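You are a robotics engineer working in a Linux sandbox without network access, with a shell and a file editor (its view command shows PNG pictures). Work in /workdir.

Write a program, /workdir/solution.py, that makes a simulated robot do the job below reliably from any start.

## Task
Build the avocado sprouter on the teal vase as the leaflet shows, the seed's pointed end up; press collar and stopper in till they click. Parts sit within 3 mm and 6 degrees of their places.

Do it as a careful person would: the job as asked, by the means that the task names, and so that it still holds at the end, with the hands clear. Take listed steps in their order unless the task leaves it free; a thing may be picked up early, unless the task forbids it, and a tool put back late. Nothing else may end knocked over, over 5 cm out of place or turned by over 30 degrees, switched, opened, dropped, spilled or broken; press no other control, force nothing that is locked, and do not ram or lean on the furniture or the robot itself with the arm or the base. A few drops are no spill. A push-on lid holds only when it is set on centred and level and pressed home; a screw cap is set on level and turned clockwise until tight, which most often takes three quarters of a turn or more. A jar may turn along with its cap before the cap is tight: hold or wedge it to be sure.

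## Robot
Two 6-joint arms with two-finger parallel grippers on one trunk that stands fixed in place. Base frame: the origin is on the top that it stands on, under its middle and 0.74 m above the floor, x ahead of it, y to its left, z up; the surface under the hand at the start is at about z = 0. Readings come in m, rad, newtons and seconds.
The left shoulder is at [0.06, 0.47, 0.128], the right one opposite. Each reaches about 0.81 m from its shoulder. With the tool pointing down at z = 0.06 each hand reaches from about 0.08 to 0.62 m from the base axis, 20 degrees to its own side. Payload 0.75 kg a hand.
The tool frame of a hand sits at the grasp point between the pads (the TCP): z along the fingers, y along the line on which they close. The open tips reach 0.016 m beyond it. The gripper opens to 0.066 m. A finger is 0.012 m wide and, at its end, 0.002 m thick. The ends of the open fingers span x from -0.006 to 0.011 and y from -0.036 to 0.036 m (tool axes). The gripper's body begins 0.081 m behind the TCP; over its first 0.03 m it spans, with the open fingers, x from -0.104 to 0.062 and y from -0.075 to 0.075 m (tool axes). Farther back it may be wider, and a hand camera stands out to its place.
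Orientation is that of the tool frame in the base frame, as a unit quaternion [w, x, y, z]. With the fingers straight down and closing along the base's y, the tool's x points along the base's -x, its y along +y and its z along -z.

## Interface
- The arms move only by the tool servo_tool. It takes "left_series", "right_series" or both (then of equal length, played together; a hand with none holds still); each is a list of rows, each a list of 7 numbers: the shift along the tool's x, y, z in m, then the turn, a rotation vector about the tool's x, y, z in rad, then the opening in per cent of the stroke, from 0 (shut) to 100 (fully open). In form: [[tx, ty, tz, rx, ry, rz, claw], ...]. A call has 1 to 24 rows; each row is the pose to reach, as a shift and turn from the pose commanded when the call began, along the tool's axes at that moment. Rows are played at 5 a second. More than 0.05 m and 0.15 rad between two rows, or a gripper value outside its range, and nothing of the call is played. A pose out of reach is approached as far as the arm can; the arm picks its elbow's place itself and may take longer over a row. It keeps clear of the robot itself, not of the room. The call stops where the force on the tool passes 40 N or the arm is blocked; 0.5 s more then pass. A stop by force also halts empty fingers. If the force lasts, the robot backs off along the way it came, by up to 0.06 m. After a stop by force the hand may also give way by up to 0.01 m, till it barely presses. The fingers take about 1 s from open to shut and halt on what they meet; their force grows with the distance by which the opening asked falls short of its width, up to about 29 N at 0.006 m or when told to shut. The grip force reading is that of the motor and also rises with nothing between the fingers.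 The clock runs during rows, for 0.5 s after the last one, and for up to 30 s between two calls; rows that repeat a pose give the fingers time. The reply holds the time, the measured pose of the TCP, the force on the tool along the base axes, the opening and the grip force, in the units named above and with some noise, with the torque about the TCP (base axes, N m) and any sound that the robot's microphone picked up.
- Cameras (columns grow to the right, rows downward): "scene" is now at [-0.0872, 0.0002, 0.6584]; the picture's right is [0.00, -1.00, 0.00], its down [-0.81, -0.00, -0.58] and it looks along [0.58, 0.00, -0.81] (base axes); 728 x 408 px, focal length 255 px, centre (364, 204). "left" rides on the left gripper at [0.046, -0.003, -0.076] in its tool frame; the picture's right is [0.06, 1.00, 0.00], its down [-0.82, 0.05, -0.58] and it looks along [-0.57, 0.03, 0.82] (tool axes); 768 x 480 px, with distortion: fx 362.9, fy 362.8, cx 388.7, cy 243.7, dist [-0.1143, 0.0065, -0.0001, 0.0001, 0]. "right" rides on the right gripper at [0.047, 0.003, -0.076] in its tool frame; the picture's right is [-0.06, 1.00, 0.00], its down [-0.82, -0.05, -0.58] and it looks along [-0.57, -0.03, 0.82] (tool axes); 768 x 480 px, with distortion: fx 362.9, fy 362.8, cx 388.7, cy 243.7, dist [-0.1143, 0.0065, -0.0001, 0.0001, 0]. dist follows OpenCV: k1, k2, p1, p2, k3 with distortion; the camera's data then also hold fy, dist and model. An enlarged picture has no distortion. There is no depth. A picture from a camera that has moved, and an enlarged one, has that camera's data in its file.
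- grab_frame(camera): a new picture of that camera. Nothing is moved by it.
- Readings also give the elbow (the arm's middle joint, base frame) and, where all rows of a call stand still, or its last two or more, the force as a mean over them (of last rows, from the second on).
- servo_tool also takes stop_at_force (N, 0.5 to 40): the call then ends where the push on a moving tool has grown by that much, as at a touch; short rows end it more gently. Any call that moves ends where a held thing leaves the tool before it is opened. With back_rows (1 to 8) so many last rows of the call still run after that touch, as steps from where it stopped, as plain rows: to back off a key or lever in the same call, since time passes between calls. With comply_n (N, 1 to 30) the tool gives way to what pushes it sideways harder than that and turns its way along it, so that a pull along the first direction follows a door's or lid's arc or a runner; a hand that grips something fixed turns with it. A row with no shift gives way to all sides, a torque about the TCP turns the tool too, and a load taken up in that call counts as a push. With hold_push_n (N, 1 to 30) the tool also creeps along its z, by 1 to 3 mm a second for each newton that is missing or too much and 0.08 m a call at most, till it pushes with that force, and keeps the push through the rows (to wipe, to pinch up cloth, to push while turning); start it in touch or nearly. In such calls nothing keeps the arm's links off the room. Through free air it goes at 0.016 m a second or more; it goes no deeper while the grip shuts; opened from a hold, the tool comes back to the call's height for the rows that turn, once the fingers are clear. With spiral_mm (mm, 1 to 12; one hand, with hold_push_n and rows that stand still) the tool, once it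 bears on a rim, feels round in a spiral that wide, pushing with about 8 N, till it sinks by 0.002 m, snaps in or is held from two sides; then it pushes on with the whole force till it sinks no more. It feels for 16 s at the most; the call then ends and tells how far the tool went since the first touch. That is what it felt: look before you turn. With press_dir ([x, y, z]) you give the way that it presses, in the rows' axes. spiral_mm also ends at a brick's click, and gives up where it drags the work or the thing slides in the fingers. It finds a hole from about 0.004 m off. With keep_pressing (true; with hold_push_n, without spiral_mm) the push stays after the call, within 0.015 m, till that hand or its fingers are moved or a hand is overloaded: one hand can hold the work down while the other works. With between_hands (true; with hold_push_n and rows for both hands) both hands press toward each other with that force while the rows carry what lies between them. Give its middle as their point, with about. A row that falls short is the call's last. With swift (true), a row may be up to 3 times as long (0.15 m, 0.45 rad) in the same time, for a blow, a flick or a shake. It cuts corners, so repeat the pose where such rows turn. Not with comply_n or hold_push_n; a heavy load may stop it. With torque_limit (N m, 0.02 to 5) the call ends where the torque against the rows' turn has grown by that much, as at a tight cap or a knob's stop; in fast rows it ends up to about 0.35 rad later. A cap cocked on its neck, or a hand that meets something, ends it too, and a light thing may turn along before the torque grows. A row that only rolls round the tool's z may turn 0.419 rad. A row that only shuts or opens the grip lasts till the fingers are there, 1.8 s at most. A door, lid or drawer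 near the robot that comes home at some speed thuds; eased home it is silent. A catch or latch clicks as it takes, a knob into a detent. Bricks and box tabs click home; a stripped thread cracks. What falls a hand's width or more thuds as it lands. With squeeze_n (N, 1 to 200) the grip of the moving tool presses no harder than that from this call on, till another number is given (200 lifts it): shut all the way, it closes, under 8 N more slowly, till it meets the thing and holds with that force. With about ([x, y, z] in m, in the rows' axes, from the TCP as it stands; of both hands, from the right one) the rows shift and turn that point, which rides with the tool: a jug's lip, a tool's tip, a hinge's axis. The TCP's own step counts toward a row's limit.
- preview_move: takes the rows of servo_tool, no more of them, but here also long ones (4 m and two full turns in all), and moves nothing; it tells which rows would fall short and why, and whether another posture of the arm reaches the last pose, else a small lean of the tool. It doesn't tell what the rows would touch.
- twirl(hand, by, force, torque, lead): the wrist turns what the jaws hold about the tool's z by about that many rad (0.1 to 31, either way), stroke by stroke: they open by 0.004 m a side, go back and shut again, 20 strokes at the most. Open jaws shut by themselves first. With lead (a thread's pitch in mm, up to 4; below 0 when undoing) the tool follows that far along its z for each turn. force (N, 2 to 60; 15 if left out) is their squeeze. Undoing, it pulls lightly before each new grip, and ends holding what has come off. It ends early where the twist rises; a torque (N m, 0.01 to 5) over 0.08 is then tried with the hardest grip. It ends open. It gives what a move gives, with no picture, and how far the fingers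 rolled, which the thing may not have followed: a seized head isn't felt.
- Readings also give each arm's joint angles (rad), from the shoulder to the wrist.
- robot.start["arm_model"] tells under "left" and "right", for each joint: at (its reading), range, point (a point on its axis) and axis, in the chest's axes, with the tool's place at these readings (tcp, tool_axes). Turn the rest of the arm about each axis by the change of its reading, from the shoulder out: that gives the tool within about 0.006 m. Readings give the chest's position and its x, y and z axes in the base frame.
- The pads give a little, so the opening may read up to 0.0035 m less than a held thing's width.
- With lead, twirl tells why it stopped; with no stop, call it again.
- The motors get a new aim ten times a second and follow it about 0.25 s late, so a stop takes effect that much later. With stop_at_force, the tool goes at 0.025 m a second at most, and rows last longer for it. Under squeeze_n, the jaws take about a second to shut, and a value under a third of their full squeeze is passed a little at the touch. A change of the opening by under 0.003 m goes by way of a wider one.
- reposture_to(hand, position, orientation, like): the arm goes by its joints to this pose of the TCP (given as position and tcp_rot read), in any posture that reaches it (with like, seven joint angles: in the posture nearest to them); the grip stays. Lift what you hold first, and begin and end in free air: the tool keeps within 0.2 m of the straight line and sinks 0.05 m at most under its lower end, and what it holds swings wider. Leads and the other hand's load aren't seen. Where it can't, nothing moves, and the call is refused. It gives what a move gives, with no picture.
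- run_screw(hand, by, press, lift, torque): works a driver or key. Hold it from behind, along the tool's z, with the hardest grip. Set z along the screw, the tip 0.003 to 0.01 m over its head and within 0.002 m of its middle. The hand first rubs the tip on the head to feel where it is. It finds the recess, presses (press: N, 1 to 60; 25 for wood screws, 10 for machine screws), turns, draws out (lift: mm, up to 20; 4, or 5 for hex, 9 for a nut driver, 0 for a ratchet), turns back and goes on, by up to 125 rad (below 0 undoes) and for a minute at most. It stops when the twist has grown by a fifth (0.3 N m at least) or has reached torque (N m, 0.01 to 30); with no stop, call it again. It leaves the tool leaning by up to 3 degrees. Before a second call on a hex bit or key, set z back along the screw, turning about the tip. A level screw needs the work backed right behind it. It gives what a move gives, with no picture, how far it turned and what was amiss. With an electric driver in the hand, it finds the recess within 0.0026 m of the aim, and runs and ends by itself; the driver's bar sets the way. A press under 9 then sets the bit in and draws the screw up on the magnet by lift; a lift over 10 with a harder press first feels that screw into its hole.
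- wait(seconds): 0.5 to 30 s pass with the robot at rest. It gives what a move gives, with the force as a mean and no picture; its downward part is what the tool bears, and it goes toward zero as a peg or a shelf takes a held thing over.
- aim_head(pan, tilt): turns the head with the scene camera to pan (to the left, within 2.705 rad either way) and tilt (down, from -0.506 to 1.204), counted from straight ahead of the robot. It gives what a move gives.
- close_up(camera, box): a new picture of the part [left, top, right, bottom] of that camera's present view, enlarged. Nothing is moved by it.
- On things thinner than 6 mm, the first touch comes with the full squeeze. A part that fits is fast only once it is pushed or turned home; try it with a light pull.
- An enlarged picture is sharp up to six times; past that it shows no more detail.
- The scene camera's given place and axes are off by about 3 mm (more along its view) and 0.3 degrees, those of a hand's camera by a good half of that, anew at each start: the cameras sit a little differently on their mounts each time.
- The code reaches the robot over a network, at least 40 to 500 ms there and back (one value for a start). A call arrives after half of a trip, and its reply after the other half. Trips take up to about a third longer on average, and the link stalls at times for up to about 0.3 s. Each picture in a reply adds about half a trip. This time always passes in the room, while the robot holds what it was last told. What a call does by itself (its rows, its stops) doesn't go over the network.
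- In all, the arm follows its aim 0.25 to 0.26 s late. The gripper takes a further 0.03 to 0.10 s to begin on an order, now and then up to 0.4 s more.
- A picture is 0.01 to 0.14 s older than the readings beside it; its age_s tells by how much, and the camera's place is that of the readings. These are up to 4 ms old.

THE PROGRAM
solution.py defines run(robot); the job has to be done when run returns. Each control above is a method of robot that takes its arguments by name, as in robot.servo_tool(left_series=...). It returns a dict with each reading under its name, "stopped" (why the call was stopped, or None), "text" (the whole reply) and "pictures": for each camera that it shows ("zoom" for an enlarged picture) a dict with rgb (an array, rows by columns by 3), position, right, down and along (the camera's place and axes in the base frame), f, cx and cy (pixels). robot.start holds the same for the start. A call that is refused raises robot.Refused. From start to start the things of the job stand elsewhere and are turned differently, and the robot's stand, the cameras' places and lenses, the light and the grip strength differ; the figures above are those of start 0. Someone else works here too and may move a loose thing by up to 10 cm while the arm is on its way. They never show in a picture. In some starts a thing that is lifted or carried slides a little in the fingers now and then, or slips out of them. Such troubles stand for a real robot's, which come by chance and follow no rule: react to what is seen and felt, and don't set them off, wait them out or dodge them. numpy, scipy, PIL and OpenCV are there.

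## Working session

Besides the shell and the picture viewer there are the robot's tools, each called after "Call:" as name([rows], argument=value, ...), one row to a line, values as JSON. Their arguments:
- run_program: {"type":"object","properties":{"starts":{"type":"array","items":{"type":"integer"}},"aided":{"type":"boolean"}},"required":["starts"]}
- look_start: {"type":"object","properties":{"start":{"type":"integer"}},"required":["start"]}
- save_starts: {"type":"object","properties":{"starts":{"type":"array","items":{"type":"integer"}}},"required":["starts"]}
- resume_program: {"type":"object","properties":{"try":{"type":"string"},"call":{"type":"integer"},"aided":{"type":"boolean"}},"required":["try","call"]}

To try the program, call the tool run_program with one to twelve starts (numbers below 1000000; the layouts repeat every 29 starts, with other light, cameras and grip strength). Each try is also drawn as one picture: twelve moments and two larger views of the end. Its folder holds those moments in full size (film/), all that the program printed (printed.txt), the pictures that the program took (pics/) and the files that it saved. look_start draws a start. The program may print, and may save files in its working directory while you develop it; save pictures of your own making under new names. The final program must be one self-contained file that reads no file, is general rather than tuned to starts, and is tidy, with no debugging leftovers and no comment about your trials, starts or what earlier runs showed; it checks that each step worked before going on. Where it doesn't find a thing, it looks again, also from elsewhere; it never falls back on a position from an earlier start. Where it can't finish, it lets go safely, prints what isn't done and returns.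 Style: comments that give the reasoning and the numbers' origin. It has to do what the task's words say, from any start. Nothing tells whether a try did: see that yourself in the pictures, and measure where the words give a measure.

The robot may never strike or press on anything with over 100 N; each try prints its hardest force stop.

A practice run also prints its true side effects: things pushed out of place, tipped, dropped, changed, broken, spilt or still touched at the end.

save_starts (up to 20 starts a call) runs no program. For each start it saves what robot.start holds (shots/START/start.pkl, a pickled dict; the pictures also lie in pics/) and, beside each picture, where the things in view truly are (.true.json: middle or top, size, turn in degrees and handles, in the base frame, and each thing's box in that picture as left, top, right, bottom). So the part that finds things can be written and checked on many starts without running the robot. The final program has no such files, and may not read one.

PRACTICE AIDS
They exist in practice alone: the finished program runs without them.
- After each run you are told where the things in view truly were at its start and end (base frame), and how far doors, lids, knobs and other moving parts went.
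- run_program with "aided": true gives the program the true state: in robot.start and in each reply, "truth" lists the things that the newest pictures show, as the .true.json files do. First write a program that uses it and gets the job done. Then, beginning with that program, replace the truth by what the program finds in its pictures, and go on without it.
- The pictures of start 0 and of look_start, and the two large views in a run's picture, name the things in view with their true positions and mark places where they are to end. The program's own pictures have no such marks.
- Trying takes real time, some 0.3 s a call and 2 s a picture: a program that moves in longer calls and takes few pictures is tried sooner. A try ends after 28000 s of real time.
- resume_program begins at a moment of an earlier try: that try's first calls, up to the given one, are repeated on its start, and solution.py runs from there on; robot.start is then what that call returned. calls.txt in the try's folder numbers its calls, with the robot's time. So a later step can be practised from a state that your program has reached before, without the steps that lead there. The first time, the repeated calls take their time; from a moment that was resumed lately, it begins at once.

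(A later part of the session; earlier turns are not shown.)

```bash
cd /workdir && md5sum solution.py && cp solution.py dev/final_a.py && sed -n 520,1120p solution.py
```

```text
4766008c1306bc3c49d506b06e9f4d3f  solution.py
# under what reversing the joint shows, so that making up for it never overshoots.
STICTION = np.array([1.5, 9.5, 5.0, 1.5, 2.0, 1.5]) * 1e-3
MOST_TILT = 3 * DEG  # half of what the task allows a part
# Joint ranges used: inside the stops, and off the stretched elbow and the straight wrist,
# where the robot's own solver would fall short.
JOINT_LOW = np.array([-2.6, -1.2, 0.55, -1.75, 0.25, -2.85])
JOINT_HIGH = np.array([2.6, 1.12, 2.9, 1.75, 2.08, 2.85])
# Per arm: the six joints' offsets, the shift and tilt of its foot, and the shift and turn of
# the camera on its mount. These are their usual sizes, which put a hand 2 to 6 degrees off.
ARM_DOUBT = np.repeat([DEG, 3 * DEG, 2.5 * MM, 0.35 * DEG, 1.2 * MM, 0.2 * DEG], 3)
# Corners of the +y finger's tip and root in the tool frame, with y counted from its pad;
# triangulated from the hand camera at four openings.
FINGER = np.array([[-0.8, 0, 15], [8.4, 0, 15.6], [-0.8, 1.7, 15], [8.4, 1.7, 15.6],
                   [-22.4, 4.8, -51.6], [22, 4.8, -51.6], [-22, 20, -51.6],
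                   [22.5, 29.8, -51.6]]) * MM
PAD = np.array([3.8, 0, 12]) * MM  # where the pads bear, in the tool frame


class Link:
    """The robot's calls, with a refusal as a setback and with an ear on the catches."""

    def __init__(self, robot):
        self.robot, self.start = robot, robot.start
        self.clicks = 0  # catches that have snapped in and have not popped out again

    def call(self, name, **arguments):
        try:
            reply = getattr(self.robot, name)(**arguments)
        except self.robot.Refused as refusal:
            raise Setback(f"{name} was refused: {refusal}") from refusal
        for sound in (reply.get("heard") or "").split(", "):
            self.clicks = max(0, self.clicks + {"snap": 1, "pop": -1}.get(sound, 0))
        return reply

    def picture(self, camera, box=None):
        if box is None:
            return View(self.call("grab_frame", camera=camera)["pictures"][camera])
        box = [int(value) for value in box]
        return View(self.call("close_up", camera=camera, box=box)["pictures"]["zoom"])


class Fingers:
    """The outline of both fingers in the tool frame, in a form that fit takes for a shape."""
    height = 0.0

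    def __init__(self, width):
        self.corners = np.array([(FINGER + [0, width / 2, 0]) * [1, side, 1] for side in (-1, 1)])

    def edges(self, eye):
        starts = self.corners[:, [0, 0, 3]]
        runs = (self.corners[:, [1, 4, 7]] - starts) * [[0.85], [0.4], [0.4]]
        points = starts + np.multiply.outer(np.linspace(0.15, 1, 20), runs)
        return points.reshape(-1, 3), unit(np.cross(runs, eye - points)).reshape(-1, 3)

    @staticmethod
    def hides(points, eye):
        return np.zeros(len(points), bool)


def hand_axes(yaw, pitch):
    """The tool pointing down, then leant by pitch to point along yaw, with the camera below."""
    return about_z(yaw) @ about_y(np.pi - np.asarray(pitch))


class Chain:
    """An arm's links. Joints are kept with the right arm's signs, which makes both arms alike."""

    def __init__(self, start, side):
        model = start["arm_model"][side]
        points = np.array(model["point"] + [model["tcp"]]) + start["chest position"]
        sign = np.sign(model["axis"][0][2])
        self.signs = np.array([sign, 1, 1, sign, 1, sign])
        self.shoulder, self.stand = points[1], np.eye(3)
        self.links = length(np.diff(points[[1, 3, 5, 7]], axis=0))
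        upper = about_z(-sign * model["at"][0]) @ (points[3] - points[1])
        self.crook = np.arctan2(upper[0], upper[2]) - model["at"][1]

    def frames(self, q):
        """Shoulder, elbow, wrist and TCP, the six joint axes and the tool's axes."""
        waist = self.stand @ about_z(q[..., 0])
        forearm = waist @ about_y(q[..., 1] + q[..., 2]) @ about_z(q[..., 3])
        tool = forearm @ about_y(q[..., 4]) @ about_z(q[..., 5])
        elbow = self.shoulder + (waist @ about_y(q[..., 1] + self.crook))[..., 2] * self.links[0]
        wrist = elbow + forearm[..., 2] * self.links[1]
        points = [self.shoulder + 0 * elbow, elbow, wrist, wrist + tool[..., 2] * self.links[2]]
        axes = [waist[..., 2], waist[..., 1], waist[..., 1],
                forearm[..., 2], forearm[..., 1], tool[..., 2]]
        return np.stack(points, -2), np.stack(axes, -2), tool

    def forward(self, q):
        points, _, tool = self.frames(q)
        return points[..., 3, :], tool

    def inverse(self, p, R):
        """Joints for a pose, elbow up; a pose out of reach gives the stretched elbow."""
        upper, fore, hand = self.links
        wrist, R = (p - R[..., 2] * hand - self.shoulder) @ self.stand, self.stand.T @ R
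        waist = np.arctan2(wrist[..., 1], wrist[..., 0])
        cosine = np.clip((length(wrist) ** 2 - upper ** 2 - fore ** 2) / (2 * upper * fore), -1, 1)
        bend = np.arccos(cosine)
        lean = np.arctan2(length(wrist[..., :2]), wrist[..., 2]) \
            - np.arctan2(fore * np.sin(bend), upper + fore * cosine)
        M = np.swapaxes(about_z(waist) @ about_y(lean + bend), -1, -2) @ R
        return np.stack([waist, lean - self.crook, bend + self.crook,
                         np.arctan2(M[..., 1, 2], M[..., 0, 2]),
                         np.arccos(np.clip(M[..., 2, 2], -1, 1)),
                         np.arctan2(M[..., 2, 1], -M[..., 2, 0])], -1)

    def sharpen(self, q, p, R):
        """Joint readings come rounded to 0.1 degree; the pose, read to 0.1 mm, refines them."""
        points, axes, tool = self.frames(q)
        slopes = np.c_[np.cross(axes, points[3] - points[[0, 0, 1, 2, 2, 2]]), axes]
        weight = 1 / np.repeat([0.05 * MM, 1e-3], 3)
        miss = np.r_[np.r_[p - points[3], turn_vector(R @ tool.T)] * weight, np.zeros(6)]
        rows = np.r_[(slopes * weight).T, np.eye(6) / 1e-3]
        return q + np.linalg.lstsq(rows, miss, rcond=None)[0]


class Arm(Chain):
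    """One arm. Its poses and joints are the true ones; the motors' are called read."""

    def __init__(self, link, side):
        super().__init__(link.start, side)
        self.link, self.side = link, side
        self.nominal = Chain(link.start, side)  # as the robot believes it to be
        self.errors, self.calibrated = np.zeros(len(ARM_DOUBT)), False
        self.opening = STROKE
        self.load = None  # the held part, in the tool frame
        self.note(link.start)
        self.aim = self.read.copy()  # the joints last commanded
        self.wound = np.zeros(6)  # how far each command leads its joint
        self.lens = View(link.start["pictures"][side])
        p, R = self.nominal.forward(self.read)
        self.mount = R.T @ (self.lens.p - p), R.T @ self.lens.R  # the camera in the tool frame
        self.remount = np.zeros(3)  # how far it truly sits from there

    def adopt(self, errors):
        self.errors = errors
        self.shoulder, self.stand = self.nominal.shoulder + errors[6:9], turn(errors[9:12])

    def camera(self, read, errors=None):
        """The camera's true pose at these readings; either may be a stack of several."""
        offsets, *errors = np.split(self.errors if errors is None else errors, [6, 9, 12, 15], -1)
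        (p, R), shoulder = self.nominal.forward(read + offsets), self.nominal.shoulder
        p = p + apply(R, self.mount[0] + self.remount + errors[2])
        return (shoulder + errors[0] + apply(turn(errors[1]), p - shoulder),
                turn(errors[1]) @ R @ turn(errors[3]) @ self.mount[1])

    def read_joints(self, q):
        return q - self.errors[:6]

    def leeway(self, q):
        """How far (rad) the nearest joint is from the end of its range."""
        read = self.read_joints(q)
        return np.minimum(read - JOINT_LOW, JOINT_HIGH - read).min(-1)

    @property
    def joints(self):
        return self.read + self.errors[:6]

    @property
    def pose(self):
        return self.forward(self.joints)

    @property
    def holding(self):
        """Whether the fingers are still as far apart as the load could keep them."""
        return self.width > 0.7 * self.load.shape.radius

    @property
    def claw(self):
        return float(np.clip(100 * self.opening / STROKE, 0, 100))

    def note(self, reply):
        w, *xyz = reply[self.side + "_tcp_rot"]
        q = np.array(reply[self.side + "_joint angles"])[[0, 1, 3, 4, 5, 6]] * self.signs
        self.read = self.nominal.sharpen(q, np.array(reply[self.side + "_position"]),
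                                         Rotation.from_quat([*xyz, w]).as_matrix())
        self.width = reply[self.side + "_grip_width"]
        self.force = np.array(reply[self.side + "_wrist_force"])
        self.stopped = reply["stopped"] or ("out of reach" if "short" in reply["text"] else None)

    def rows(self, aims):
        """Rows that lead from the present command through the given read joints."""
        p0, R0 = self.nominal.forward(self.aim)
        return [[*map(float, R0.T @ (p - p0)), *map(float, turn_vector(R0.T @ R)), self.claw]
                for p, R in zip(*self.nominal.forward(np.array(aims)))]

    def servo(self, rows):
        self.note(self.link.call("servo_tool", **{self.side + "_series": rows}))

    def play(self, aims):
        """Command the given read joints, one a row."""
        for first in range(0, len(aims), 24):
            batch, before = aims[first:first + 24], self.read
            self.servo(self.rows(batch))
            if self.stopped:
                # After a stop the robot takes up its command from where the arm is.
                self.aim, self.wound = self.read.copy(), np.zeros(6)
                raise Setback(f"the {self.side} arm was stopped: {self.stopped}")
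            self.wound = np.clip(self.wound + (batch[-1] - self.aim) - (self.read - before),
                                 -STICTION, STICTION)
            last = batch[-1] - (batch[-4] if len(batch) > 3 else self.aim)
            driven = (np.abs(self.read - before) > 0.004) & (np.abs(last) > 0.004)
            self.wound[driven] = (np.sign(last) * STICTION)[driven]
            self.aim = np.array(batch[-1])

    def follow(self, path, speed=0.15):
        """Run through true joints at about speed (m/s), easing in and out."""
        path = between(np.r_[[self.read], self.read_joints(np.array(path))], 0.02)
        p, R = self.nominal.forward(path)
        # A row lasts 0.2 s; the 0.11 rad keep it under the 0.15 that a row may turn.
        cost = np.max([length(np.diff(p, axis=0)) / (0.2 * speed),
                       length(turn_vector(np.swapaxes(R[:-1], 1, 2) @ R[1:])) / 0.11,
                       np.abs(np.diff(path, axis=0)).max(1) / 0.13], 0)
        run = np.r_[0, np.cumsum(cost)]
        pace = np.r_[0.4, np.ones(int(np.ceil(run[-1]))), 0.55, 0.25, 0.08, 0]
        at = np.cumsum(pace) * run[-1] / pace.sum()
        stations = np.stack([np.interp(at, run, joint) for joint in path.T], -1)
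        aims, lead = [], self.wound
        for station, step in zip(stations, np.diff(stations, axis=0, prepend=[self.read])):
            lead = np.clip(lead + step / 0.002 * STICTION, -STICTION, STICTION)
            aims.append(station + lead)
        self.play(aims)
        # In free air the command leads by the friction alone; this keeps errors from adding up.
        self.aim = self.read + self.wound

    def glide(self, p, R, speed=0.04):
        """A straight move of the TCP."""
        now_p, now_R = self.pose
        shares = np.linspace(0, 1, 3 + int(length(p - now_p) / 0.01))[1:]
        self.follow(self.inverse(now_p + np.outer(shares, p - now_p),
                                 turn(np.outer(shares, turn_vector(R @ now_R.T))) @ now_R), speed)

    def bend(self):
        """Draw a stretched arm in, level and slowly, since its joints move fast there."""
        for _ in range(4):
            if self.read[2] < 0.85:
                R = self.nominal.forward(self.aim)[1]
                step = R.T @ (2 * MM * UP - 5 * MM * heading(self.read[0]))
                self.servo([[*map(float, step * k), 0, 0, 0, self.claw]
                            for k in (1, 2, 3, 4, 5, 6, 6)])
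                self.aim = self.read.copy()

    def tip(self, pose=None):
        """The point that has to be placed exactly: the held part's foot, or else the pads."""
        p, R = pose or self.pose
        return p + R @ (PAD if self.load is None else self.load.p)

    def flexed(self, q, shift, weights=1.0, first=2):
        """True joints that shift the tip from q by the elbow and wrist (or the wrist) alone."""
        goal, q, probes = self.tip(self.forward(q)) + shift, q.copy(), np.eye(6)[first:5] * 1e-4
        for _ in range(3):
            tip = self.tip(self.forward(q))
            slopes = (self.tip(self.forward(q + probes)) - tip) / 1e-4 * weights
            q[first:5] += np.linalg.lstsq(slopes.T, (goal - tip) * weights, rcond=None)[0]
        return q

    def tilt(self, q, R):
        return length(turn_vector(self.forward(q)[1] @ R.T))

    def nudge(self, shift, R, stir=0.0):
        """One short move of the tip, in two circles of radius stir if that is given. The heavy
        joints stick and then jump by millimetres, so they rest, and the hand leans a little
        off the axes R instead."""
        now = self.joints
        goal = self.flexed(now, shift)
        if -0.006 < (goal - now)[2] * np.sign(self.wound[2]) < 0 and abs(shift[2]) < MM:
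            goal = self.flexed(now, shift, np.array([1, 1, 0.3]), 3)
        if self.tilt(goal, R) > MOST_TILT:
            goal = self.inverse(self.tip() + shift - self.tip((0, R)), R)
        miss = self.read_joints(goal) - self.read
        # Joints that are within a milliradian are left as they are wound, except for the
        # shoulder, which would give way as soon as the elbow moves.
        need = np.clip((np.abs(miss) - 0.0007) / 0.001, 0, 1)
        step = miss + need * (np.sign(miss) * STICTION - self.wound)
        step[1] -= (1 - need[1]) * self.wound[1]
        count = 10 if stir else 1 + int(np.abs(step).max() / 0.02)
        rows = np.arange(1, count + 2)
        aims = self.aim + np.outer(np.minimum(rows / count, 1), step)
        if stir:
            levers = length(self.tip() - self.frames(now)[0][2]) * np.array([np.sin(now[4]), 1])
            swell = np.minimum(np.minimum(rows, count + 1 - rows) / 2, 1)[:, None]
            aims[:, 3:5] += swell * heading(rows * 4 * np.pi / count)[:, :2] \
                * (stir / levers + STICTION[3:5])
        self.play(aims)

    def settle(self, goal, R, within):
        """Nudge the tip to goal, to within so much along the base's axes."""
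        for step in range(10):
            miss = goal - self.tip()
            # Every move lands some 0.6 mm off by chance, so the demand eases as they add up.
            if length(miss / within) < 1 + 0.12 * step:
                return
            if miss[2] < 0 and self.force[2] > 18:  # more than friction shows
                raise Setback(f"the {self.side} hand has come down on something")
< truncated lines 298-305 >
...mount; where the fingers show tells how."""
        view = self.link.picture(self.side, [150, 60, 620, 354])
        view.p, view.R = self.mount
        fingers, = slide([Body(Fingers(self.width), np.zeros(3))], view, 8 * MM)
        fingers = fit(fingers, [view], 3 * MM, 0, reach=1.5 * MM)
        if fingers.score > 0.8:
            self.remount = -fingers.p
        return fingers.score > 0.8

    def mask_fingers(self, view):
        view.p, view.R = self.mount[0] + self.remount, self.mount[1]
        shares = np.linspace(0, 1, 9)[:, None, None, None]
        for corners in Fingers(self.width).corners:
            points = corners * shares + corners[:, None] * (1 - shares)
            view.open[grown(view.covered(points), 2)] = 0
        view.p, view.R = self.camera(self.read)
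        return view

    def look(self, box=None):
        """A picture of this hand's camera, or of a part of its view."""
        self.note(self.link.call("wait", seconds=0.5))  # the arm creeps on after a move
        view = self.link.picture(self.side, box)
        view.read = self.read
        return self.mask_fingers(view)

    def look_at(self, *bodies):
        """An enlarged picture of these bodies."""
        points = np.concatenate([body.surface() for body in bodies])
        pixels, size = self.lens.project(points, self.camera(self.read)), self.lens.size
        low = np.clip(pixels.min(0) - 35, 0, size - 100)
        high = np.clip(pixels.max(0) + 35, low + 100, size)
        return self.look([*low, *high])


def between(path, step):
    """The path with points put in, so that no joint moves more than step between two."""
    pieces = [np.linspace(a, b, 2 + int(np.abs(b - a).max() / step))[1:]
              for a, b in zip(path[:-1], path[1:])]
    return np.concatenate([[path[0]], *pieces])


# ------------------------------------------------------------------ calibration on the wood grain

MAP_LOW, MAP_COUNT = np.array([-0.1, -0.64]), (760, 1180)  # the table, in cells of 1 mm
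SCENE_DOUBT = np.repeat([3 * MM, 0.3 * DEG], 3)  # the scene camera's, from the data sheet

Record = namedtuple("Record", "arm read rays places firm whiten")


def tints(view):
    """Red over green and green over blue as logarithms, which shade leaves alone, and where
    the picture is bright enough to tell them."""
    colour = blur(view.rgb.astype(np.float32), 1.0) + 2
    return np.log(colour[..., :2] / colour[..., 1:]), (colour.max(2) > 42) & (view.open > 0)


def wood_tint(view, places):
    """The tint that this camera gives the table; colours are judged against it."""
    tint, bright = tints(view)
    values = sample(np.dstack([tint, bright]).astype(np.float32), view.project(places[None]))[0]
    values = values[values[:, 2] > 0.99, :2]
    return np.median(values, 0) if len(values) > 50 else None


def on_map(image, places):
    return sample(image, (places[..., 1::-1] - np.float32(MAP_LOW[::-1])) / MM)


def grain(view, wood, cells, pose=None):
    """The wood's grain as seen at the cells of a millimetre grid, and where it is seen."""
    pixels = view.project(cells, pose)
    seen = (sample(wood, pixels) > 0.99).astype(np.float32)

    def mean(image, width):
        return blur(image * seen, width) / np.maximum(blur(seen, width), 1e-3)

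    # The grain's lines lie some 8 mm apart; shadows are broader and noise is finer.
    shade = sample(view.log.mean(2), pixels)
    lines = mean(shade, 1.2) - mean(shade, 5)
    return lines * seen / np.sqrt(mean(lines ** 2, 15) + 0.005 ** 2), seen


def bare_wood(view):
    tint, bright = tints(view)
    wood = bright & (np.abs(tint - view.wood) < [0.14, 0.3]).all(2)
    return cv2.erode(wood.astype(np.float32), np.ones((7, 7), np.uint8))


class Calibration:
    """The hands truly stand degrees off their readings. Matching the table's grain in hand
    pictures against the scene camera's map of it gives all cameras' and joints' errors."""

    def __init__(self, arms):
        self.arms = arms
        self.scene_errors = np.zeros(6)
        self.records = []
        self.wood = {}  # by camera
        self.eye = self.lines = self.seen = self.bare = None

    def chart(self, plan, bare):
        """Make the map, from a picture that has not been corrected yet."""
        self.eye = plan.p
        self.lines, self.seen = grain(plan, bare_wood(plan) * bare, plan.cells)
        self.bare = plan.cells[::8, ::8][self.seen[::8, ::8] > 0]

    def correct(self, view):
        """Give a picture of the scene camera its calibrated pose."""
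        view.p, view.R = view.p + self.scene_errors[:3], turn(self.scene_errors[3:]) @ view.R
        view.wood = self.wood.get("scene")
        return view

    def _true_places(self, places, errors):
        """Where places on the map truly lie."""
        errors = errors[..., None, :]
        return on_plane(self.eye + errors[..., :3], apply(turn(errors[..., 3:]), places - self.eye))

    def drift(self, place):
        """How far the table's true place lies from this place on the map."""
        place = place[None] * [1, 1, 0]
        return (self._true_places(place, self.scene_errors) - place)[0]

    @staticmethod
    def _patch(pose):
        """A grid on the table below a hand camera."""
        p, R = pose
        half = min(0.24, 1.4 * p[2])
        return level_grid(p[:2] + R[:2, 2] * p[2] - half, [int(2 * half / MM)] * 2, MM)

    def _search(self, view, wood, pivot, doubt):
        """The likeliest pose of a camera that is off about its TCP by doubt times 4 degrees and
        8 mm. One line of grain is much like the next, so thousands of random poses each climb
        to a better match of their own, and the worse ones drop out round by round."""
        cells = self._patch((view.p, view.R))
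        lines = grain(view, wood, cells)[0] * on_map(self.seen, cells)
        chance = np.random.default_rng(len(self.records))
        picks = chance.permutation(np.flatnonzero(np.abs(lines) > 0.8))[:400]
        if len(picks) < 400:
            return view.p, view.R
        rays, signs = cells.reshape(-1, 3)[picks] - view.p, np.sign(lines.ravel()[picks])
        focus = view.p + rays.mean(0)  # turns about this point keep the middle of a match

        def poses(changes):
            R = turn(changes[:, 3:])
            return focus + changes[:, :3] + R @ (view.p - focus), R

        def likeness(changes, count):
            scores = []
            for batch in np.array_split(changes.reshape(-1, 6), 1 + changes.size // 12000):
                p, R = map(np.float32, poses(batch))
                places = on_plane(p[:, None], np.float32(rays[:count]) @ np.swapaxes(R, 1, 2))
                scores.append(on_map(self.lines, places) @ signs[:count])
            return np.concatenate(scores).reshape(changes.shape[:-1])

        changes = chance.normal(size=(100000, 6)) * np.repeat([8 * MM, 4 * DEG], 3)
        changes *= doubt * np.linspace(0, 1.5, len(changes))[:, None] ** 0.25
        changes[:, :3] += np.cross(changes[:, 3:], focus - pivot) - self.drift(focus)
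        changes = changes[np.argsort(-likeness(changes, 120))[:3000]]
        strides = np.outer(np.linspace(0, 1, 8), np.repeat([1.8 * MM, 0.6 * DEG], 3))
        while len(changes) > 1:
            brood = changes[:, None] + chance.normal(size=(len(changes), 8, 6)) * strides
            scores = likeness(brood, 400)
            better = np.argsort(-scores.max(1))[:int(0.6 * len(changes))]
            changes = brood[better, scores[better].argmax(1)]
        p, R = poses(changes)
        return p[0], R[0] @ view.R

    def _align(self, view, wood, pose):
        """Slide the picture onto the map. Gives how alike they then are and, for each tile of
        the table, a ray of the camera, its place on the map and how firmly the grain fixes it."""
        p, R = pose
        for soften in (2.5, 1.2, 0.6):
            cells = self._patch((p, R))
            lines, seen = grain(view, wood, cells, (p, R))
            mine, theirs = (np.dstack([image, *np.gradient(image, MM)])
                            for image in (blur(lines, soften), blur(self.lines, soften)))
            theirs = np.dstack([theirs, self.seen])
            use = cv2.erode(seen, np.ones((5, 5), np.uint8))[::3, ::3] > 0
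            if use.sum() < 600:
                return 0.0, None
            mine, rays = mine[::3, ::3][use], (cells[::3, ::3][use] - p) @ R
            for _ in range(8):
                way = rays @ R.T
                places = on_plane(p, way)
                there = on_map(theirs, places[None])[0]
                miss = mine[:, 0] - there[:, 0]
                weight = (there[:, 3] > 0.99) / (1 + (miss / 0.7) ** 2)
                rows = []
                for slope in (mine[:, 1:3], there[:, 1:3]):
                    slope = np.c_[slope, -(slope * way[:, :2]).sum(1) / way[:, 2]]
                    rows.append(np.c_[slope, np.cross(places - p, slope)])
                # Slopes that the two pictures do not share are noise. Left in, they would
                # brake the slide along the grain, where the true slopes are slight.
                shared, odd = (rows[0] + rows[1]) / 2, (rows[0] - rows[1]) / 2
                firm, noise = (shared.T * weight) @ shared, (odd.T * weight) @ odd
                most = np.abs(np.linalg.eigvals(np.linalg.solve(firm + np.eye(6), noise))).max()
                step = np.linalg.solve(firm - noise * 0.85 / max(most, 0.85) + np.eye(6),
                                       shared.T @ (weight * miss))
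                p, R = p + step[:3], turn(step[3:]) @ R
                if p[2] < 0.02 or length(p - pose[0]) > 0.06:
                    return 0.0, None
        if np.count_nonzero(weight) < 600:
            return 0.0, None
        tiles = np.unique(np.floor(places[:, :2] / (len(cells) * MM / 8)), axis=0,
                          return_inverse=True)[1].ravel()
        ties = []
        for tile in np.flatnonzero(np.bincount(tiles, weight > 0) > 40):
            at = (tiles == tile) & (weight > 0)
            if np.corrcoef(mine[at, 0], there[at, 0])[0, 1] < 0.7:
                continue
            firm = (mine[at, 1:3].T * weight[at]) @ there[at, 1:3]
            values, ways = np.linalg.eigh((firm + firm.T) / 2)
            values = np.maximum(values, 0.01 * abs(values[1]))
            pull = (mine[at, 1:3] + there[at, 1:3]).T @ (weight * miss)[at] / 2
            place = places[at].mean(0)
            doubt = np.sqrt(4 / values + (0.15 * MM) ** 2)
            ties.append(((place - p) @ R, place + np.r_[ways @ (pull @ ways / values), 0],
                         (ways / doubt).T))
        if len(ties) < 6:
            return 0.0, None
        alike = np.corrcoef(mine[weight > 0, 0], there[weight > 0, 0])[0, 1]
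        return alike, [np.array(column) for column in zip(*ties)]

    def learnt(self, arm):
        return sum(record.arm is arm for record in self.records)

    def learn(self, arm, view):
        """Add a hand picture to the calibration, if its grain is recognised."""
        if self.wood.get(arm.side) is None:
            self.wood[arm.side] = wood_tint(view, self.bare)
        view.wood = self.wood[arm.side]
        if view.wood is None:
            return
        wood = bare_wood(view)
        # Three pictures tie an arm down to a few millimetres.
        doubt = 1.0 if self.learnt(arm) < 3 else 0.3
        alike, ties = self._align(view, wood, self._search(view, wood, arm.pose[0], doubt))
        if alike < 0.7:  # a true match gives about 0.9
            return
        rays, places, firm = ties
        # The joint model leaves about 0.3 mm and 0.05 degrees of each pose unexplained.
        nudges = np.diag([0.3 * MM] * 3 + [0.05 * DEG] * 3)[:, None]
        way = rays @ view.R.T
        loose = apply(firm, (on_plane(view.p + nudges[..., :3], apply(turn(nudges[..., 3:]), way))
                             - on_plane(view.p, way))[..., :2]).reshape(6, -1)
        values, ways = np.linalg.eigh(np.eye(loose.shape[1]) + loose.T @ loose)
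        self.records.append(Record(arm, view.read, rays, places, firm,
                                   ways / np.sqrt(values) @ ways.T))
        # A match that is a whole line off leaves ten times the gaps that a true one does.
        while self.records and max(gaps := self._solve()) > 1.5:
            del self.records[np.argmax(gaps)]

    def _misses(self, errors):
        """Per record and row of errors, the weighted gaps between its rays and their places."""
        own = dict(zip(self.arms, np.split(errors[:, 6:], 2, 1)))
        for arm, read, rays, places, firm, whiten in self.records:
            p, R = arm.camera(read, own[arm])
            gap = on_plane(p[:, None], rays @ np.swapaxes(R, 1, 2)) \
                - self._true_places(places, errors[:, :6])
            yield apply(firm, gap[..., :2]).reshape(len(errors), -1) @ whiten

    def _solve(self):
        """Fit all errors to all records; gives the mean gap that is left in each."""
        doubt = np.r_[SCENE_DOUBT, ARM_DOUBT, ARM_DOUBT]
        state = np.concatenate([self.scene_errors] + [arm.errors for arm in self.arms]) / doubt
        probes = np.r_[np.zeros((1, len(state))), np.eye(len(state)) * 1e-3]
        for _ in range(8):
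            parts = list(self._misses((state + probes) * doubt))
            misses = np.concatenate(parts, 1)
            slopes = (misses[1:] - misses[0]) / 1e-3
            weighted = slopes / np.sqrt(1 + misses[0] ** 2)
            step = np.linalg.solve(weighted @ slopes.T + np.eye(len(state)),
                                   -weighted @ misses[0] - state)
            state += step
            if np.abs(step).max() < 0.005:
                break
        self.scene_errors, *own = np.split(state * doubt, [6, 6 + len(ARM_DOUBT)])
        for arm, errors in zip(self.arms, own):
            arm.adopt(errors)
        return [np.sqrt(np.mean(part[0] ** 2)) for part in parts]


# ------------------------------------------------------------------ keeping clear

TRAY_HALF = np.array([90, 120]) * MM
TRAY_FLOOR, TRAY_RIM, TRAY_WALL = 5 * MM, 14.5 * MM, 8 * MM
LEAFLET_WIDTH, LEAFLET_DEPTH, LEAFLET_TOP, LEAFLET_SLOPE = 0.42, 0.2, 0.265, 60 * DEG
# The table stands in a corner of the room; these are the nearest that its walls may be.
WALL_AHEAD, WALL_RIGHT = 0.61, -0.605
# Joints with the hand high over the arm's own side of the table, out of the head's view.
PARKED = np.array([0, -0.45, 1.55, 0, 1.7, 0])
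STRAY = 0.1  # how far someone else may move a loose thing
POLE_FOOT, ARM_FOOT = 0.055, 0.11
POLE = np.array([[0, 0, 0], [-0.13, 0, 0.65]])  # the mast that carries the head
# Balls (x, y, z, radius in mm) round the gripper's rail, its camera, the bracket opposite
# and its motor, in the tool frame; read off pictures of the hand.
GRIPPER = np.array(
    [(x, y, -92, 17) for x in (-20, -2, 16) for y in range(-62, 63, 25)]
    + [(51, 0, -84, 14), (-80, 0, -122, 33), (-45, 0, -135, 18)]
```

Call:
run_program(starts=[205,206,207,208,209,210,211,212,213,214,215,216])

```text
start 205: the program ran to its end; ended at 581 s after 308 calls; force stops 0; side effects: none; picture: runs/062_start205/film.png
truly, at the start (base frame, m): sprouting vase middle [0.204, 0.077, 0.056], turned 73.0 degrees; seed cradle middle [0.184, -0.033, 0.01], turned -63.0 degrees; avocado seed middle [0.417, -0.289, 0.022], turned 138.0 degrees; glass dome middle [0.246, -0.398, 0.042], turned 156.0 degrees; cork collar middle [0.257, -0.22, 0.016], turned 124.0 degrees; vent stopper middle [0.101, -0.18, 0.012], turned -116.0 degrees; sprouter leaflet middle [0.504, 0.031, 0.133], turned -93.0 degrees; sprouter parts tray middle [0.222, -0.22, 0.007], turned -90.0 degrees
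truly, at the end (base frame, m): sprouting vase middle [0.204, 0.077, 0.056], turned 73.0 degrees; seed cradle middle [0.204, 0.077, 0.126], turned -49.0 degrees; avocado seed middle [0.203, 0.077, 0.145], turned -177.0 degrees; glass dome middle [0.204, 0.078, 0.167], turned 126.0 degrees; cork collar middle [0.204, 0.077, 0.115], turned 139.0 degrees; vent stopper middle [0.204, 0.078, 0.211], turned -120.0 degrees
The sprouter is built.

start 206: the program ran to its end; ended at 466 s after 268 calls; force stops 0; side effects: none; picture: runs/062_start206/film.png
truly, at the start (base frame, m): sprouting vase middle [0.288, 0.074, 0.056], turned 81.0 degrees; seed cradle middle [0.4, -0.029, 0.011], turned 40.0 degrees; avocado seed middle [0.113, -0.314, 0.022], turned 135.0 degrees; glass dome middle [0.188, -0.062, 0.042], turned 55.0 degrees; cork collar middle [0.372, -0.258, 0.016], turned 96.0 degrees; vent stopper middle [0.377, 0.149, 0.012], turned -173.0 degrees; sprouter parts tray middle [0.322, -0.17, 0.007], turned -90.0 degrees; sprouter leaflet middle [0.59, -0.091, 0.133], turned -90.0 degrees
truly, at the end (base frame, m): sprouting vase middle [0.288, 0.074, 0.056], turned 81.0 degrees; seed cradle middle [0.288, 0.074, 0.126], turned 51.0 degrees; avocado seed middle [0.288, 0.075, 0.145], turned 0.0 degrees; glass dome middle [0.288, 0.075, 0.167], turned 70.0 degrees; cork collar middle [0.288, 0.074, 0.115], turned 97.0 degrees; vent stopper middle [0.288, 0.075, 0.211], turned -158.0 degrees
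The sprouter is built.

start 207: the program ran to its end; ended at 751 s after 394 calls; force stops 0; side effects: none; picture: runs/062_start207/film.png
truly, at the start (base frame, m): sprouting vase middle [0.312, 0.149, 0.056], turned 12.0 degrees; seed cradle middle [0.13, -0.237, 0.01], turned -45.0 degrees; avocado seed middle [0.424, 0.025, 0.022], turned 170.0 degrees; glass dome middle [0.319, -0.335, 0.042], turned 80.0 degrees; cork collar middle [0.381, -0.195, 0.016], turned -136.0 degrees; vent stopper middle [0.396, -0.277, 0.017], turned -151.0 degrees; sprouter parts tray middle [0.322, -0.17, 0.007], turned -90.0 degrees; sprouter leaflet middle [0.608, -0.065, 0.133], turned -86.0 degrees
truly, at the end (base frame, m): sprouting vase middle [0.312, 0.149, 0.056], turned 12.0 degrees; seed cradle middle [0.311, 0.149, 0.126], turned -30.0 degrees; avocado seed middle [0.312, 0.149, 0.145], turned 156.0 degrees; glass dome middle [0.311, 0.149, 0.167], turned 149.0 degrees; cork collar middle [0.312, 0.149, 0.115], turned -56.0 degrees; vent stopper middle [0.311, 0.149, 0.211], turned -75.0 degrees
The sprouter is built.

start 208: the program ran to its end; ended at 487 s after 283 calls; force stops 0; side effects: none; picture: runs/062_start208/film.png
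truly, at the start (base frame, m): sprouting vase middle [0.273, 0.091, 0.056], turned -99.0 degrees; seed cradle middle [0.418, -0.031, 0.011], turned 35.0 degrees; avocado seed middle [0.324, -0.34, 0.022], turned 133.0 degrees; glass dome middle [0.193, -0.059, 0.042], turned 44.0 degrees; cork collar middle [0.356, -0.118, 0.016], turned -90.0 degrees; vent stopper middle [0.266, -0.129, 0.017], turned -37.0 degrees; sprouter parts tray middle [0.322, -0.17, 0.007], turned -90.0 degrees; sprouter leaflet middle [0.597, 0.022, 0.133], turned -84.0 degrees
truly, at the end (base frame, m): sprouting vase middle [0.273, 0.091, 0.056], turned -99.0 degrees; seed cradle middle [0.273, 0.092, 0.126], turned 50.0 degrees; avocado seed middle [0.274, 0.093, 0.145], turned 148.0 degrees; glass dome middle [0.273, 0.093, 0.167], turned 60.0 degrees; cork collar middle [0.273, 0.091, 0.115], turned -60.0 degrees; vent stopper middle [0.273, 0.093, 0.211], turned -51.0 degrees
The sprouter is built.

start 209: the program ran to its end; ended at 523 s after 303 calls; force stops 0; side effects: none; picture: runs/062_start209/film.png
truly, at the start (base frame, m): sprouting vase middle [0.248, 0.066, 0.056], turned 78.0 degrees; seed cradle middle [0.111, -0.137, 0.011], turned -168.0 degrees; avocado seed middle [0.256, -0.267, 0.027], turned 90.0 degrees; glass dome middle [0.119, 0.019, 0.042], turned 131.0 degrees; cork collar middle [0.383, -0.219, 0.011], turned 93.0 degrees; vent stopper middle [0.103, -0.227, 0.013], turned -89.0 degrees; sprouter leaflet middle [0.483, 0.117, 0.133], turned -98.0 degrees; sprouter parts tray middle [0.222, -0.17, 0.007], turned -90.0 degrees
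truly, at the end (base frame, m): sprouting vase middle [0.248, 0.066, 0.056], turned 78.0 degrees; seed cradle middle [0.248, 0.066, 0.126], turned 88.0 degrees; avocado seed middle [0.248, 0.067, 0.145], turned 75.0 degrees; glass dome middle [0.248, 0.066, 0.167], turned 177.0 degrees; cork collar middle [0.248, 0.066, 0.115], turned 123.0 degrees; vent stopper middle [0.248, 0.066, 0.211], turned -144.0 degrees
The sprouter is built.

start 210: the program ran to its end; ended at 501 s after 289 calls; force stops 0; side effects: none; picture: runs/062_start210/film.png
truly, at the start (base frame, m): sprouting vase middle [0.3, 0.051, 0.056], turned -82.0 degrees; seed cradle middle [0.409, 0.066, 0.01], turned -51.0 degrees; avocado seed middle [0.187, -0.072, 0.022], turned 16.0 degrees; glass dome middle [0.228, -0.342, 0.042], turned -125.0 degrees; cork collar middle [0.365, -0.153, 0.016], turned 16.0 degrees; vent stopper middle [0.312, -0.115, 0.017], turned 54.0 degrees; sprouter parts tray middle [0.322, -0.17, 0.007], turned -90.0 degrees; sprouter leaflet middle [0.605, 0.051, 0.133], turned -93.0 degrees
truly, at the end (base frame, m): sprouting vase middle [0.3, 0.05, 0.056], turned -83.0 degrees; seed cradle middle [0.3, 0.051, 0.126], turned -82.0 degrees; avocado seed middle [0.301, 0.051, 0.145], turned 30.0 degrees; glass dome middle [0.3, 0.052, 0.167], turned 175.0 degrees; cork collar middle [0.3, 0.05, 0.115], turned 31.0 degrees; vent stopper middle [0.3, 0.052, 0.211], turned 39.0 degrees
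The sprouter is built.

start 211: the program ran to its end; ended at 621 s after 327 calls; force stops 0; side effects: none; picture: runs/062_start211/film.png
truly, at the start (base frame, m): sprouting vase middle [0.307, 0.086, 0.056], turned 20.0 degrees; seed cradle middle [0.174, -0.227, 0.01], turned 148.0 degrees; avocado seed middle [0.309, -0.307, 0.022], turned 51.0 degrees; glass dome middle [0.291, -0.241, 0.047], turned 90.0 degrees; cork collar middle [0.361, -0.154, 0.016], turned 130.0 degrees; vent stopper middle [0.172, -0.128, 0.012], turned 29.0 degrees; sprouter parts tray middle [0.322, -0.17, 0.007], turned -90.0 degrees; sprouter leaflet middle [0.582, -0.107, 0.133], turned -97.0 degrees
truly, at the end (base frame, m): sprouting vase middle [0.307, 0.086, 0.056], turned 20.0 degrees; seed cradle middle [0.306, 0.087, 0.126], turned 155.0 degrees; avocado seed middle [0.307, 0.087, 0.145], turned 20.0 degrees; glass dome middle [0.306, 0.086, 0.167], turned 134.0 degrees; cork collar middle [0.307, 0.086, 0.115], turned 100.0 degrees; vent stopper middle [0.306, 0.086, 0.211], turned 44.0 degrees
The sprouter is built.

start 212: the program ran to its end; ended at 653 s after 323 calls; force stops 0; side effects: none; picture: runs/062_start212/film.png
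truly, at the start (base frame, m): sprouting vase middle [0.319, 0.089, 0.056], turned -104.0 degrees; seed cradle middle [0.33, -0.311, 0.011], turned 60.0 degrees; avocado seed middle [0.421, 0.052, 0.022], turned 95.0 degrees; glass dome middle [0.269, -0.083, 0.047], turned 48.0 degrees; cork collar middle [0.207, -0.181, 0.013], turned -5.0 degrees; vent stopper middle [0.376, -0.142, 0.017], turned 102.0 degrees; sprouter parts tray middle [0.322, -0.17, 0.007], turned -90.0 degrees; sprouter leaflet middle [0.597, 0.001, 0.133], turned -91.0 degrees
truly, at the end (base frame, m): sprouting vase middle [0.319, 0.089, 0.056], turned -104.0 degrees; seed cradle middle [0.319, 0.089, 0.126], turned -165.0 degrees; avocado seed middle [0.32, 0.089, 0.145], turned 95.0 degrees; glass dome middle [0.319, 0.088, 0.167], turned 63.0 degrees; cork collar middle [0.319, 0.089, 0.115], turned -110.0 degrees; vent stopper middle [0.319, 0.088, 0.211], turned 146.0 degrees
The sprouter is built.

start 213: the program ran to its end; ended at 581 s after 341 calls; force stops 0; side effects: none; picture: runs/062_start213/film.png
truly, at the start (base frame, m): sprouting vase middle [0.205, 0.017, 0.056], turned -178.0 degrees; seed cradle middle [0.087, -0.148, 0.01], turned 98.0 degrees; avocado seed middle [0.32, -0.12, 0.027], turned -18.0 degrees; glass dome middle [0.241, -0.396, 0.042], turned 143.0 degrees; cork collar middle [0.327, 0.117, 0.011], turned 151.0 degrees; vent stopper middle [0.375, -0.291, 0.012], turned -8.0 degrees; sprouter leaflet middle [0.527, 0.023, 0.133], turned -83.0 degrees; sprouter parts tray middle [0.272, -0.22, 0.007], turned -90.0 degrees
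truly, at the end (base frame, m): sprouting vase middle [0.253, 0.056, 0.056], turned 176.0 degrees; seed cradle middle [0.253, 0.056, 0.126], turned 129.0 degrees; avocado seed middle [0.252, 0.055, 0.145], turned 42.0 degrees; glass dome middle [0.253, 0.056, 0.167], turned 113.0 degrees; cork collar middle [0.253, 0.056, 0.115], turned -164.0 degrees; vent stopper middle [0.253, 0.056, 0.211], turned 75.0 degrees; sprouter parts tray middle [0.271, -0.22, 0.007], turned -90.0 degrees
The sprouter is built.

start 214: the program ran to its end; ended at 551 s after 298 calls; force stops 0; side effects: none; picture: runs/062_start214/film.png
truly, at the start (base frame, m): sprouting vase middle [0.135, 0.087, 0.056], turned -7.0 degrees; seed cradle middle [0.25, -0.247, 0.015], turned -123.0 degrees; avocado seed middle [0.217, -0.165, 0.027], turned -170.0 degrees; glass dome middle [0.088, -0.18, 0.042], turned 56.0 degrees; cork collar middle [0.32, 0.063, 0.011], turned 155.0 degrees; vent stopper middle [0.367, -0.248, 0.012], turned -120.0 degrees; sprouter parts tray middle [0.222, -0.17, 0.007], turned -90.0 degrees; sprouter leaflet middle [0.492, 0.054, 0.133], turned -95.0 degrees
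truly, at the end (base frame, m): sprouting vase middle [0.135, 0.087, 0.056], turned -7.0 degrees; seed cradle middle [0.135, 0.087, 0.126], turned -94.0 degrees; avocado seed middle [0.135, 0.088, 0.145], turned -155.0 degrees; glass dome middle [0.135, 0.086, 0.167], turned 74.0 degrees; cork collar middle [0.135, 0.087, 0.115], turned 141.0 degrees; vent stopper middle [0.135, 0.086, 0.211], turned -128.0 degrees
The sprouter is built.

start 215: the program ran to its end; ended at 473 s after 263 calls; force stops 0; side effects: none; picture: runs/062_start215/film.png
truly, at the start (base frame, m): sprouting vase middle [0.297, 0.06, 0.056], turned 36.0 degrees; seed cradle middle [0.177, 0.006, 0.01], turned 160.0 degrees; avocado seed middle [0.256, -0.259, 0.027], turned -116.0 degrees; glass dome middle [0.255, -0.083, 0.047], turned 131.0 degrees; cork collar middle [0.165, -0.087, 0.016], turned 173.0 degrees; vent stopper middle [0.119, -0.216, 0.012], turned 90.0 degrees; sprouter leaflet middle [0.502, 0.065, 0.133], turned -93.0 degrees; sprouter parts tray middle [0.222, -0.17, 0.007], turned -90.0 degrees
truly, at the end (base frame, m): sprouting vase middle [0.297, 0.06, 0.056], turned 36.0 degrees; seed cradle middle [0.297, 0.06, 0.126], turned 175.0 degrees; avocado seed middle [0.297, 0.061, 0.145], turned -117.0 degrees; glass dome middle [0.297, 0.061, 0.167], turned 148.0 degrees; cork collar middle [0.297, 0.06, 0.115], turned -172.0 degrees; vent stopper middle [0.297, 0.061, 0.211], turned 150.0 degrees
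The sprouter is built.

start 216: the program ran to its end; ended at 660 s after 354 calls; force stops 0; side effects: none; picture: runs/062_start216/film.png
truly, at the start (base frame, m): sprouting vase middle [0.165, 0.163, 0.056], turned -160.0 degrees; seed cradle middle [0.331, 0.018, 0.01], turned -96.0 degrees; avocado seed middle [0.329, -0.231, 0.022], turned 5.0 degrees; glass dome middle [0.075, -0.257, 0.042], turned -131.0 degrees; cork collar middle [0.22, -0.21, 0.016], turned 101.0 degrees; vent stopper middle [-0.023, -0.08, 0.012], turned -138.0 degrees; sprouter leaflet middle [0.498, 0.064, 0.133], turned -86.0 degrees; sprouter parts tray middle [0.222, -0.17, 0.007], turned -90.0 degrees
truly, at the end (base frame, m): sprouting vase middle [0.098, 0.112, 0.056], turned -165.0 degrees; seed cradle middle [0.098, 0.111, 0.126], turned -126.0 degrees; avocado seed middle [0.099, 0.113, 0.145], turned 96.0 degrees; glass dome middle [0.098, 0.111, 0.167], turned 140.0 degrees; cork collar middle [0.098, 0.112, 0.115], turned 131.0 degrees; vent stopper middle [0.098, 0.111, 0.211], turned 60.0 degrees
The sprouter is built.
```

```bash
cd /workdir && cat audit.py && python3 audit.py 062
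```

```text
import sys,glob,re,os
from PIL import Image, ImageDraw
run=sys.argv[1]
ims=[]
for d in sorted(glob.glob(f'runs/{run}_*')):
    calls=[l.split() for l in open(d+'/calls.txt')]
    names=[c[3] for c in calls]
    runs=[];i=0
    while i<len(names):
        j=i
        while j<len(names) and names[j]=='close_up': j+=1
        if j-i>=7: runs.append((int(calls[i][0]),calls[i][1],j-i))
        i=max(j,i+1)
    pics=sorted(glob.glob(d+'/pics/*.png')+glob.glob(d+'/pics/*.jpg'))
    print(d,len(pics),'surveys',runs)
    im=Image.open(pics[-1]).convert('RGB'); im.thumbnail((330,400))
    ImageDraw.Draw(im).text((4,4),d.split('start')[1],fill='yellow')
    ims.append(im)
W=Image.new('RGB',(6*270,2*400))
for k,im in enumerate(ims):
    x=(im.width-270)//2
    c=im.crop((max(x,0),0,max(x,0)+270,400)); ImageDraw.Draw(c).text((4,14),sorted(glob.glob(f'runs/{run}_*'))[k].split('start')[1],fill='yellow')
    W.paste(c,(k%6*270,k//6*400))
W.save(f'/tmp/end_{run}.png')
runs/062_start205 92 surveys [(7, '15.1', 13), (110, '236.0', 12)]
runs/062_start206 75 surveys [(7, '13.1', 13)]
runs/062_start207 112 surveys [(6, '12.9', 13)]
runs/062_start208 78 surveys [(6, '12.1', 13)]
runs/062_start209 83 surveys [(7, '13.7', 13)]
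runs/062_start210 77 surveys [(5, '10.6', 13)]
runs/062_start211 101 surveys [(6, '12.6', 13), (116, '238.6', 12)]
runs/062_start212 85 surveys [(5, '11.5', 13)]
runs/062_start213 104 surveys [(5, '11.1', 13), (51, '111.7', 15), (273, '477.6', 9)]
runs/062_start214 78 surveys [(5, '10.7', 13)]
runs/062_start215 76 surveys [(5, '10.4', 13)]
runs/062_start216 109 surveys [(6, '12.9', 13), (55, '110.4', 15), (254, '419.0', 10)]
```

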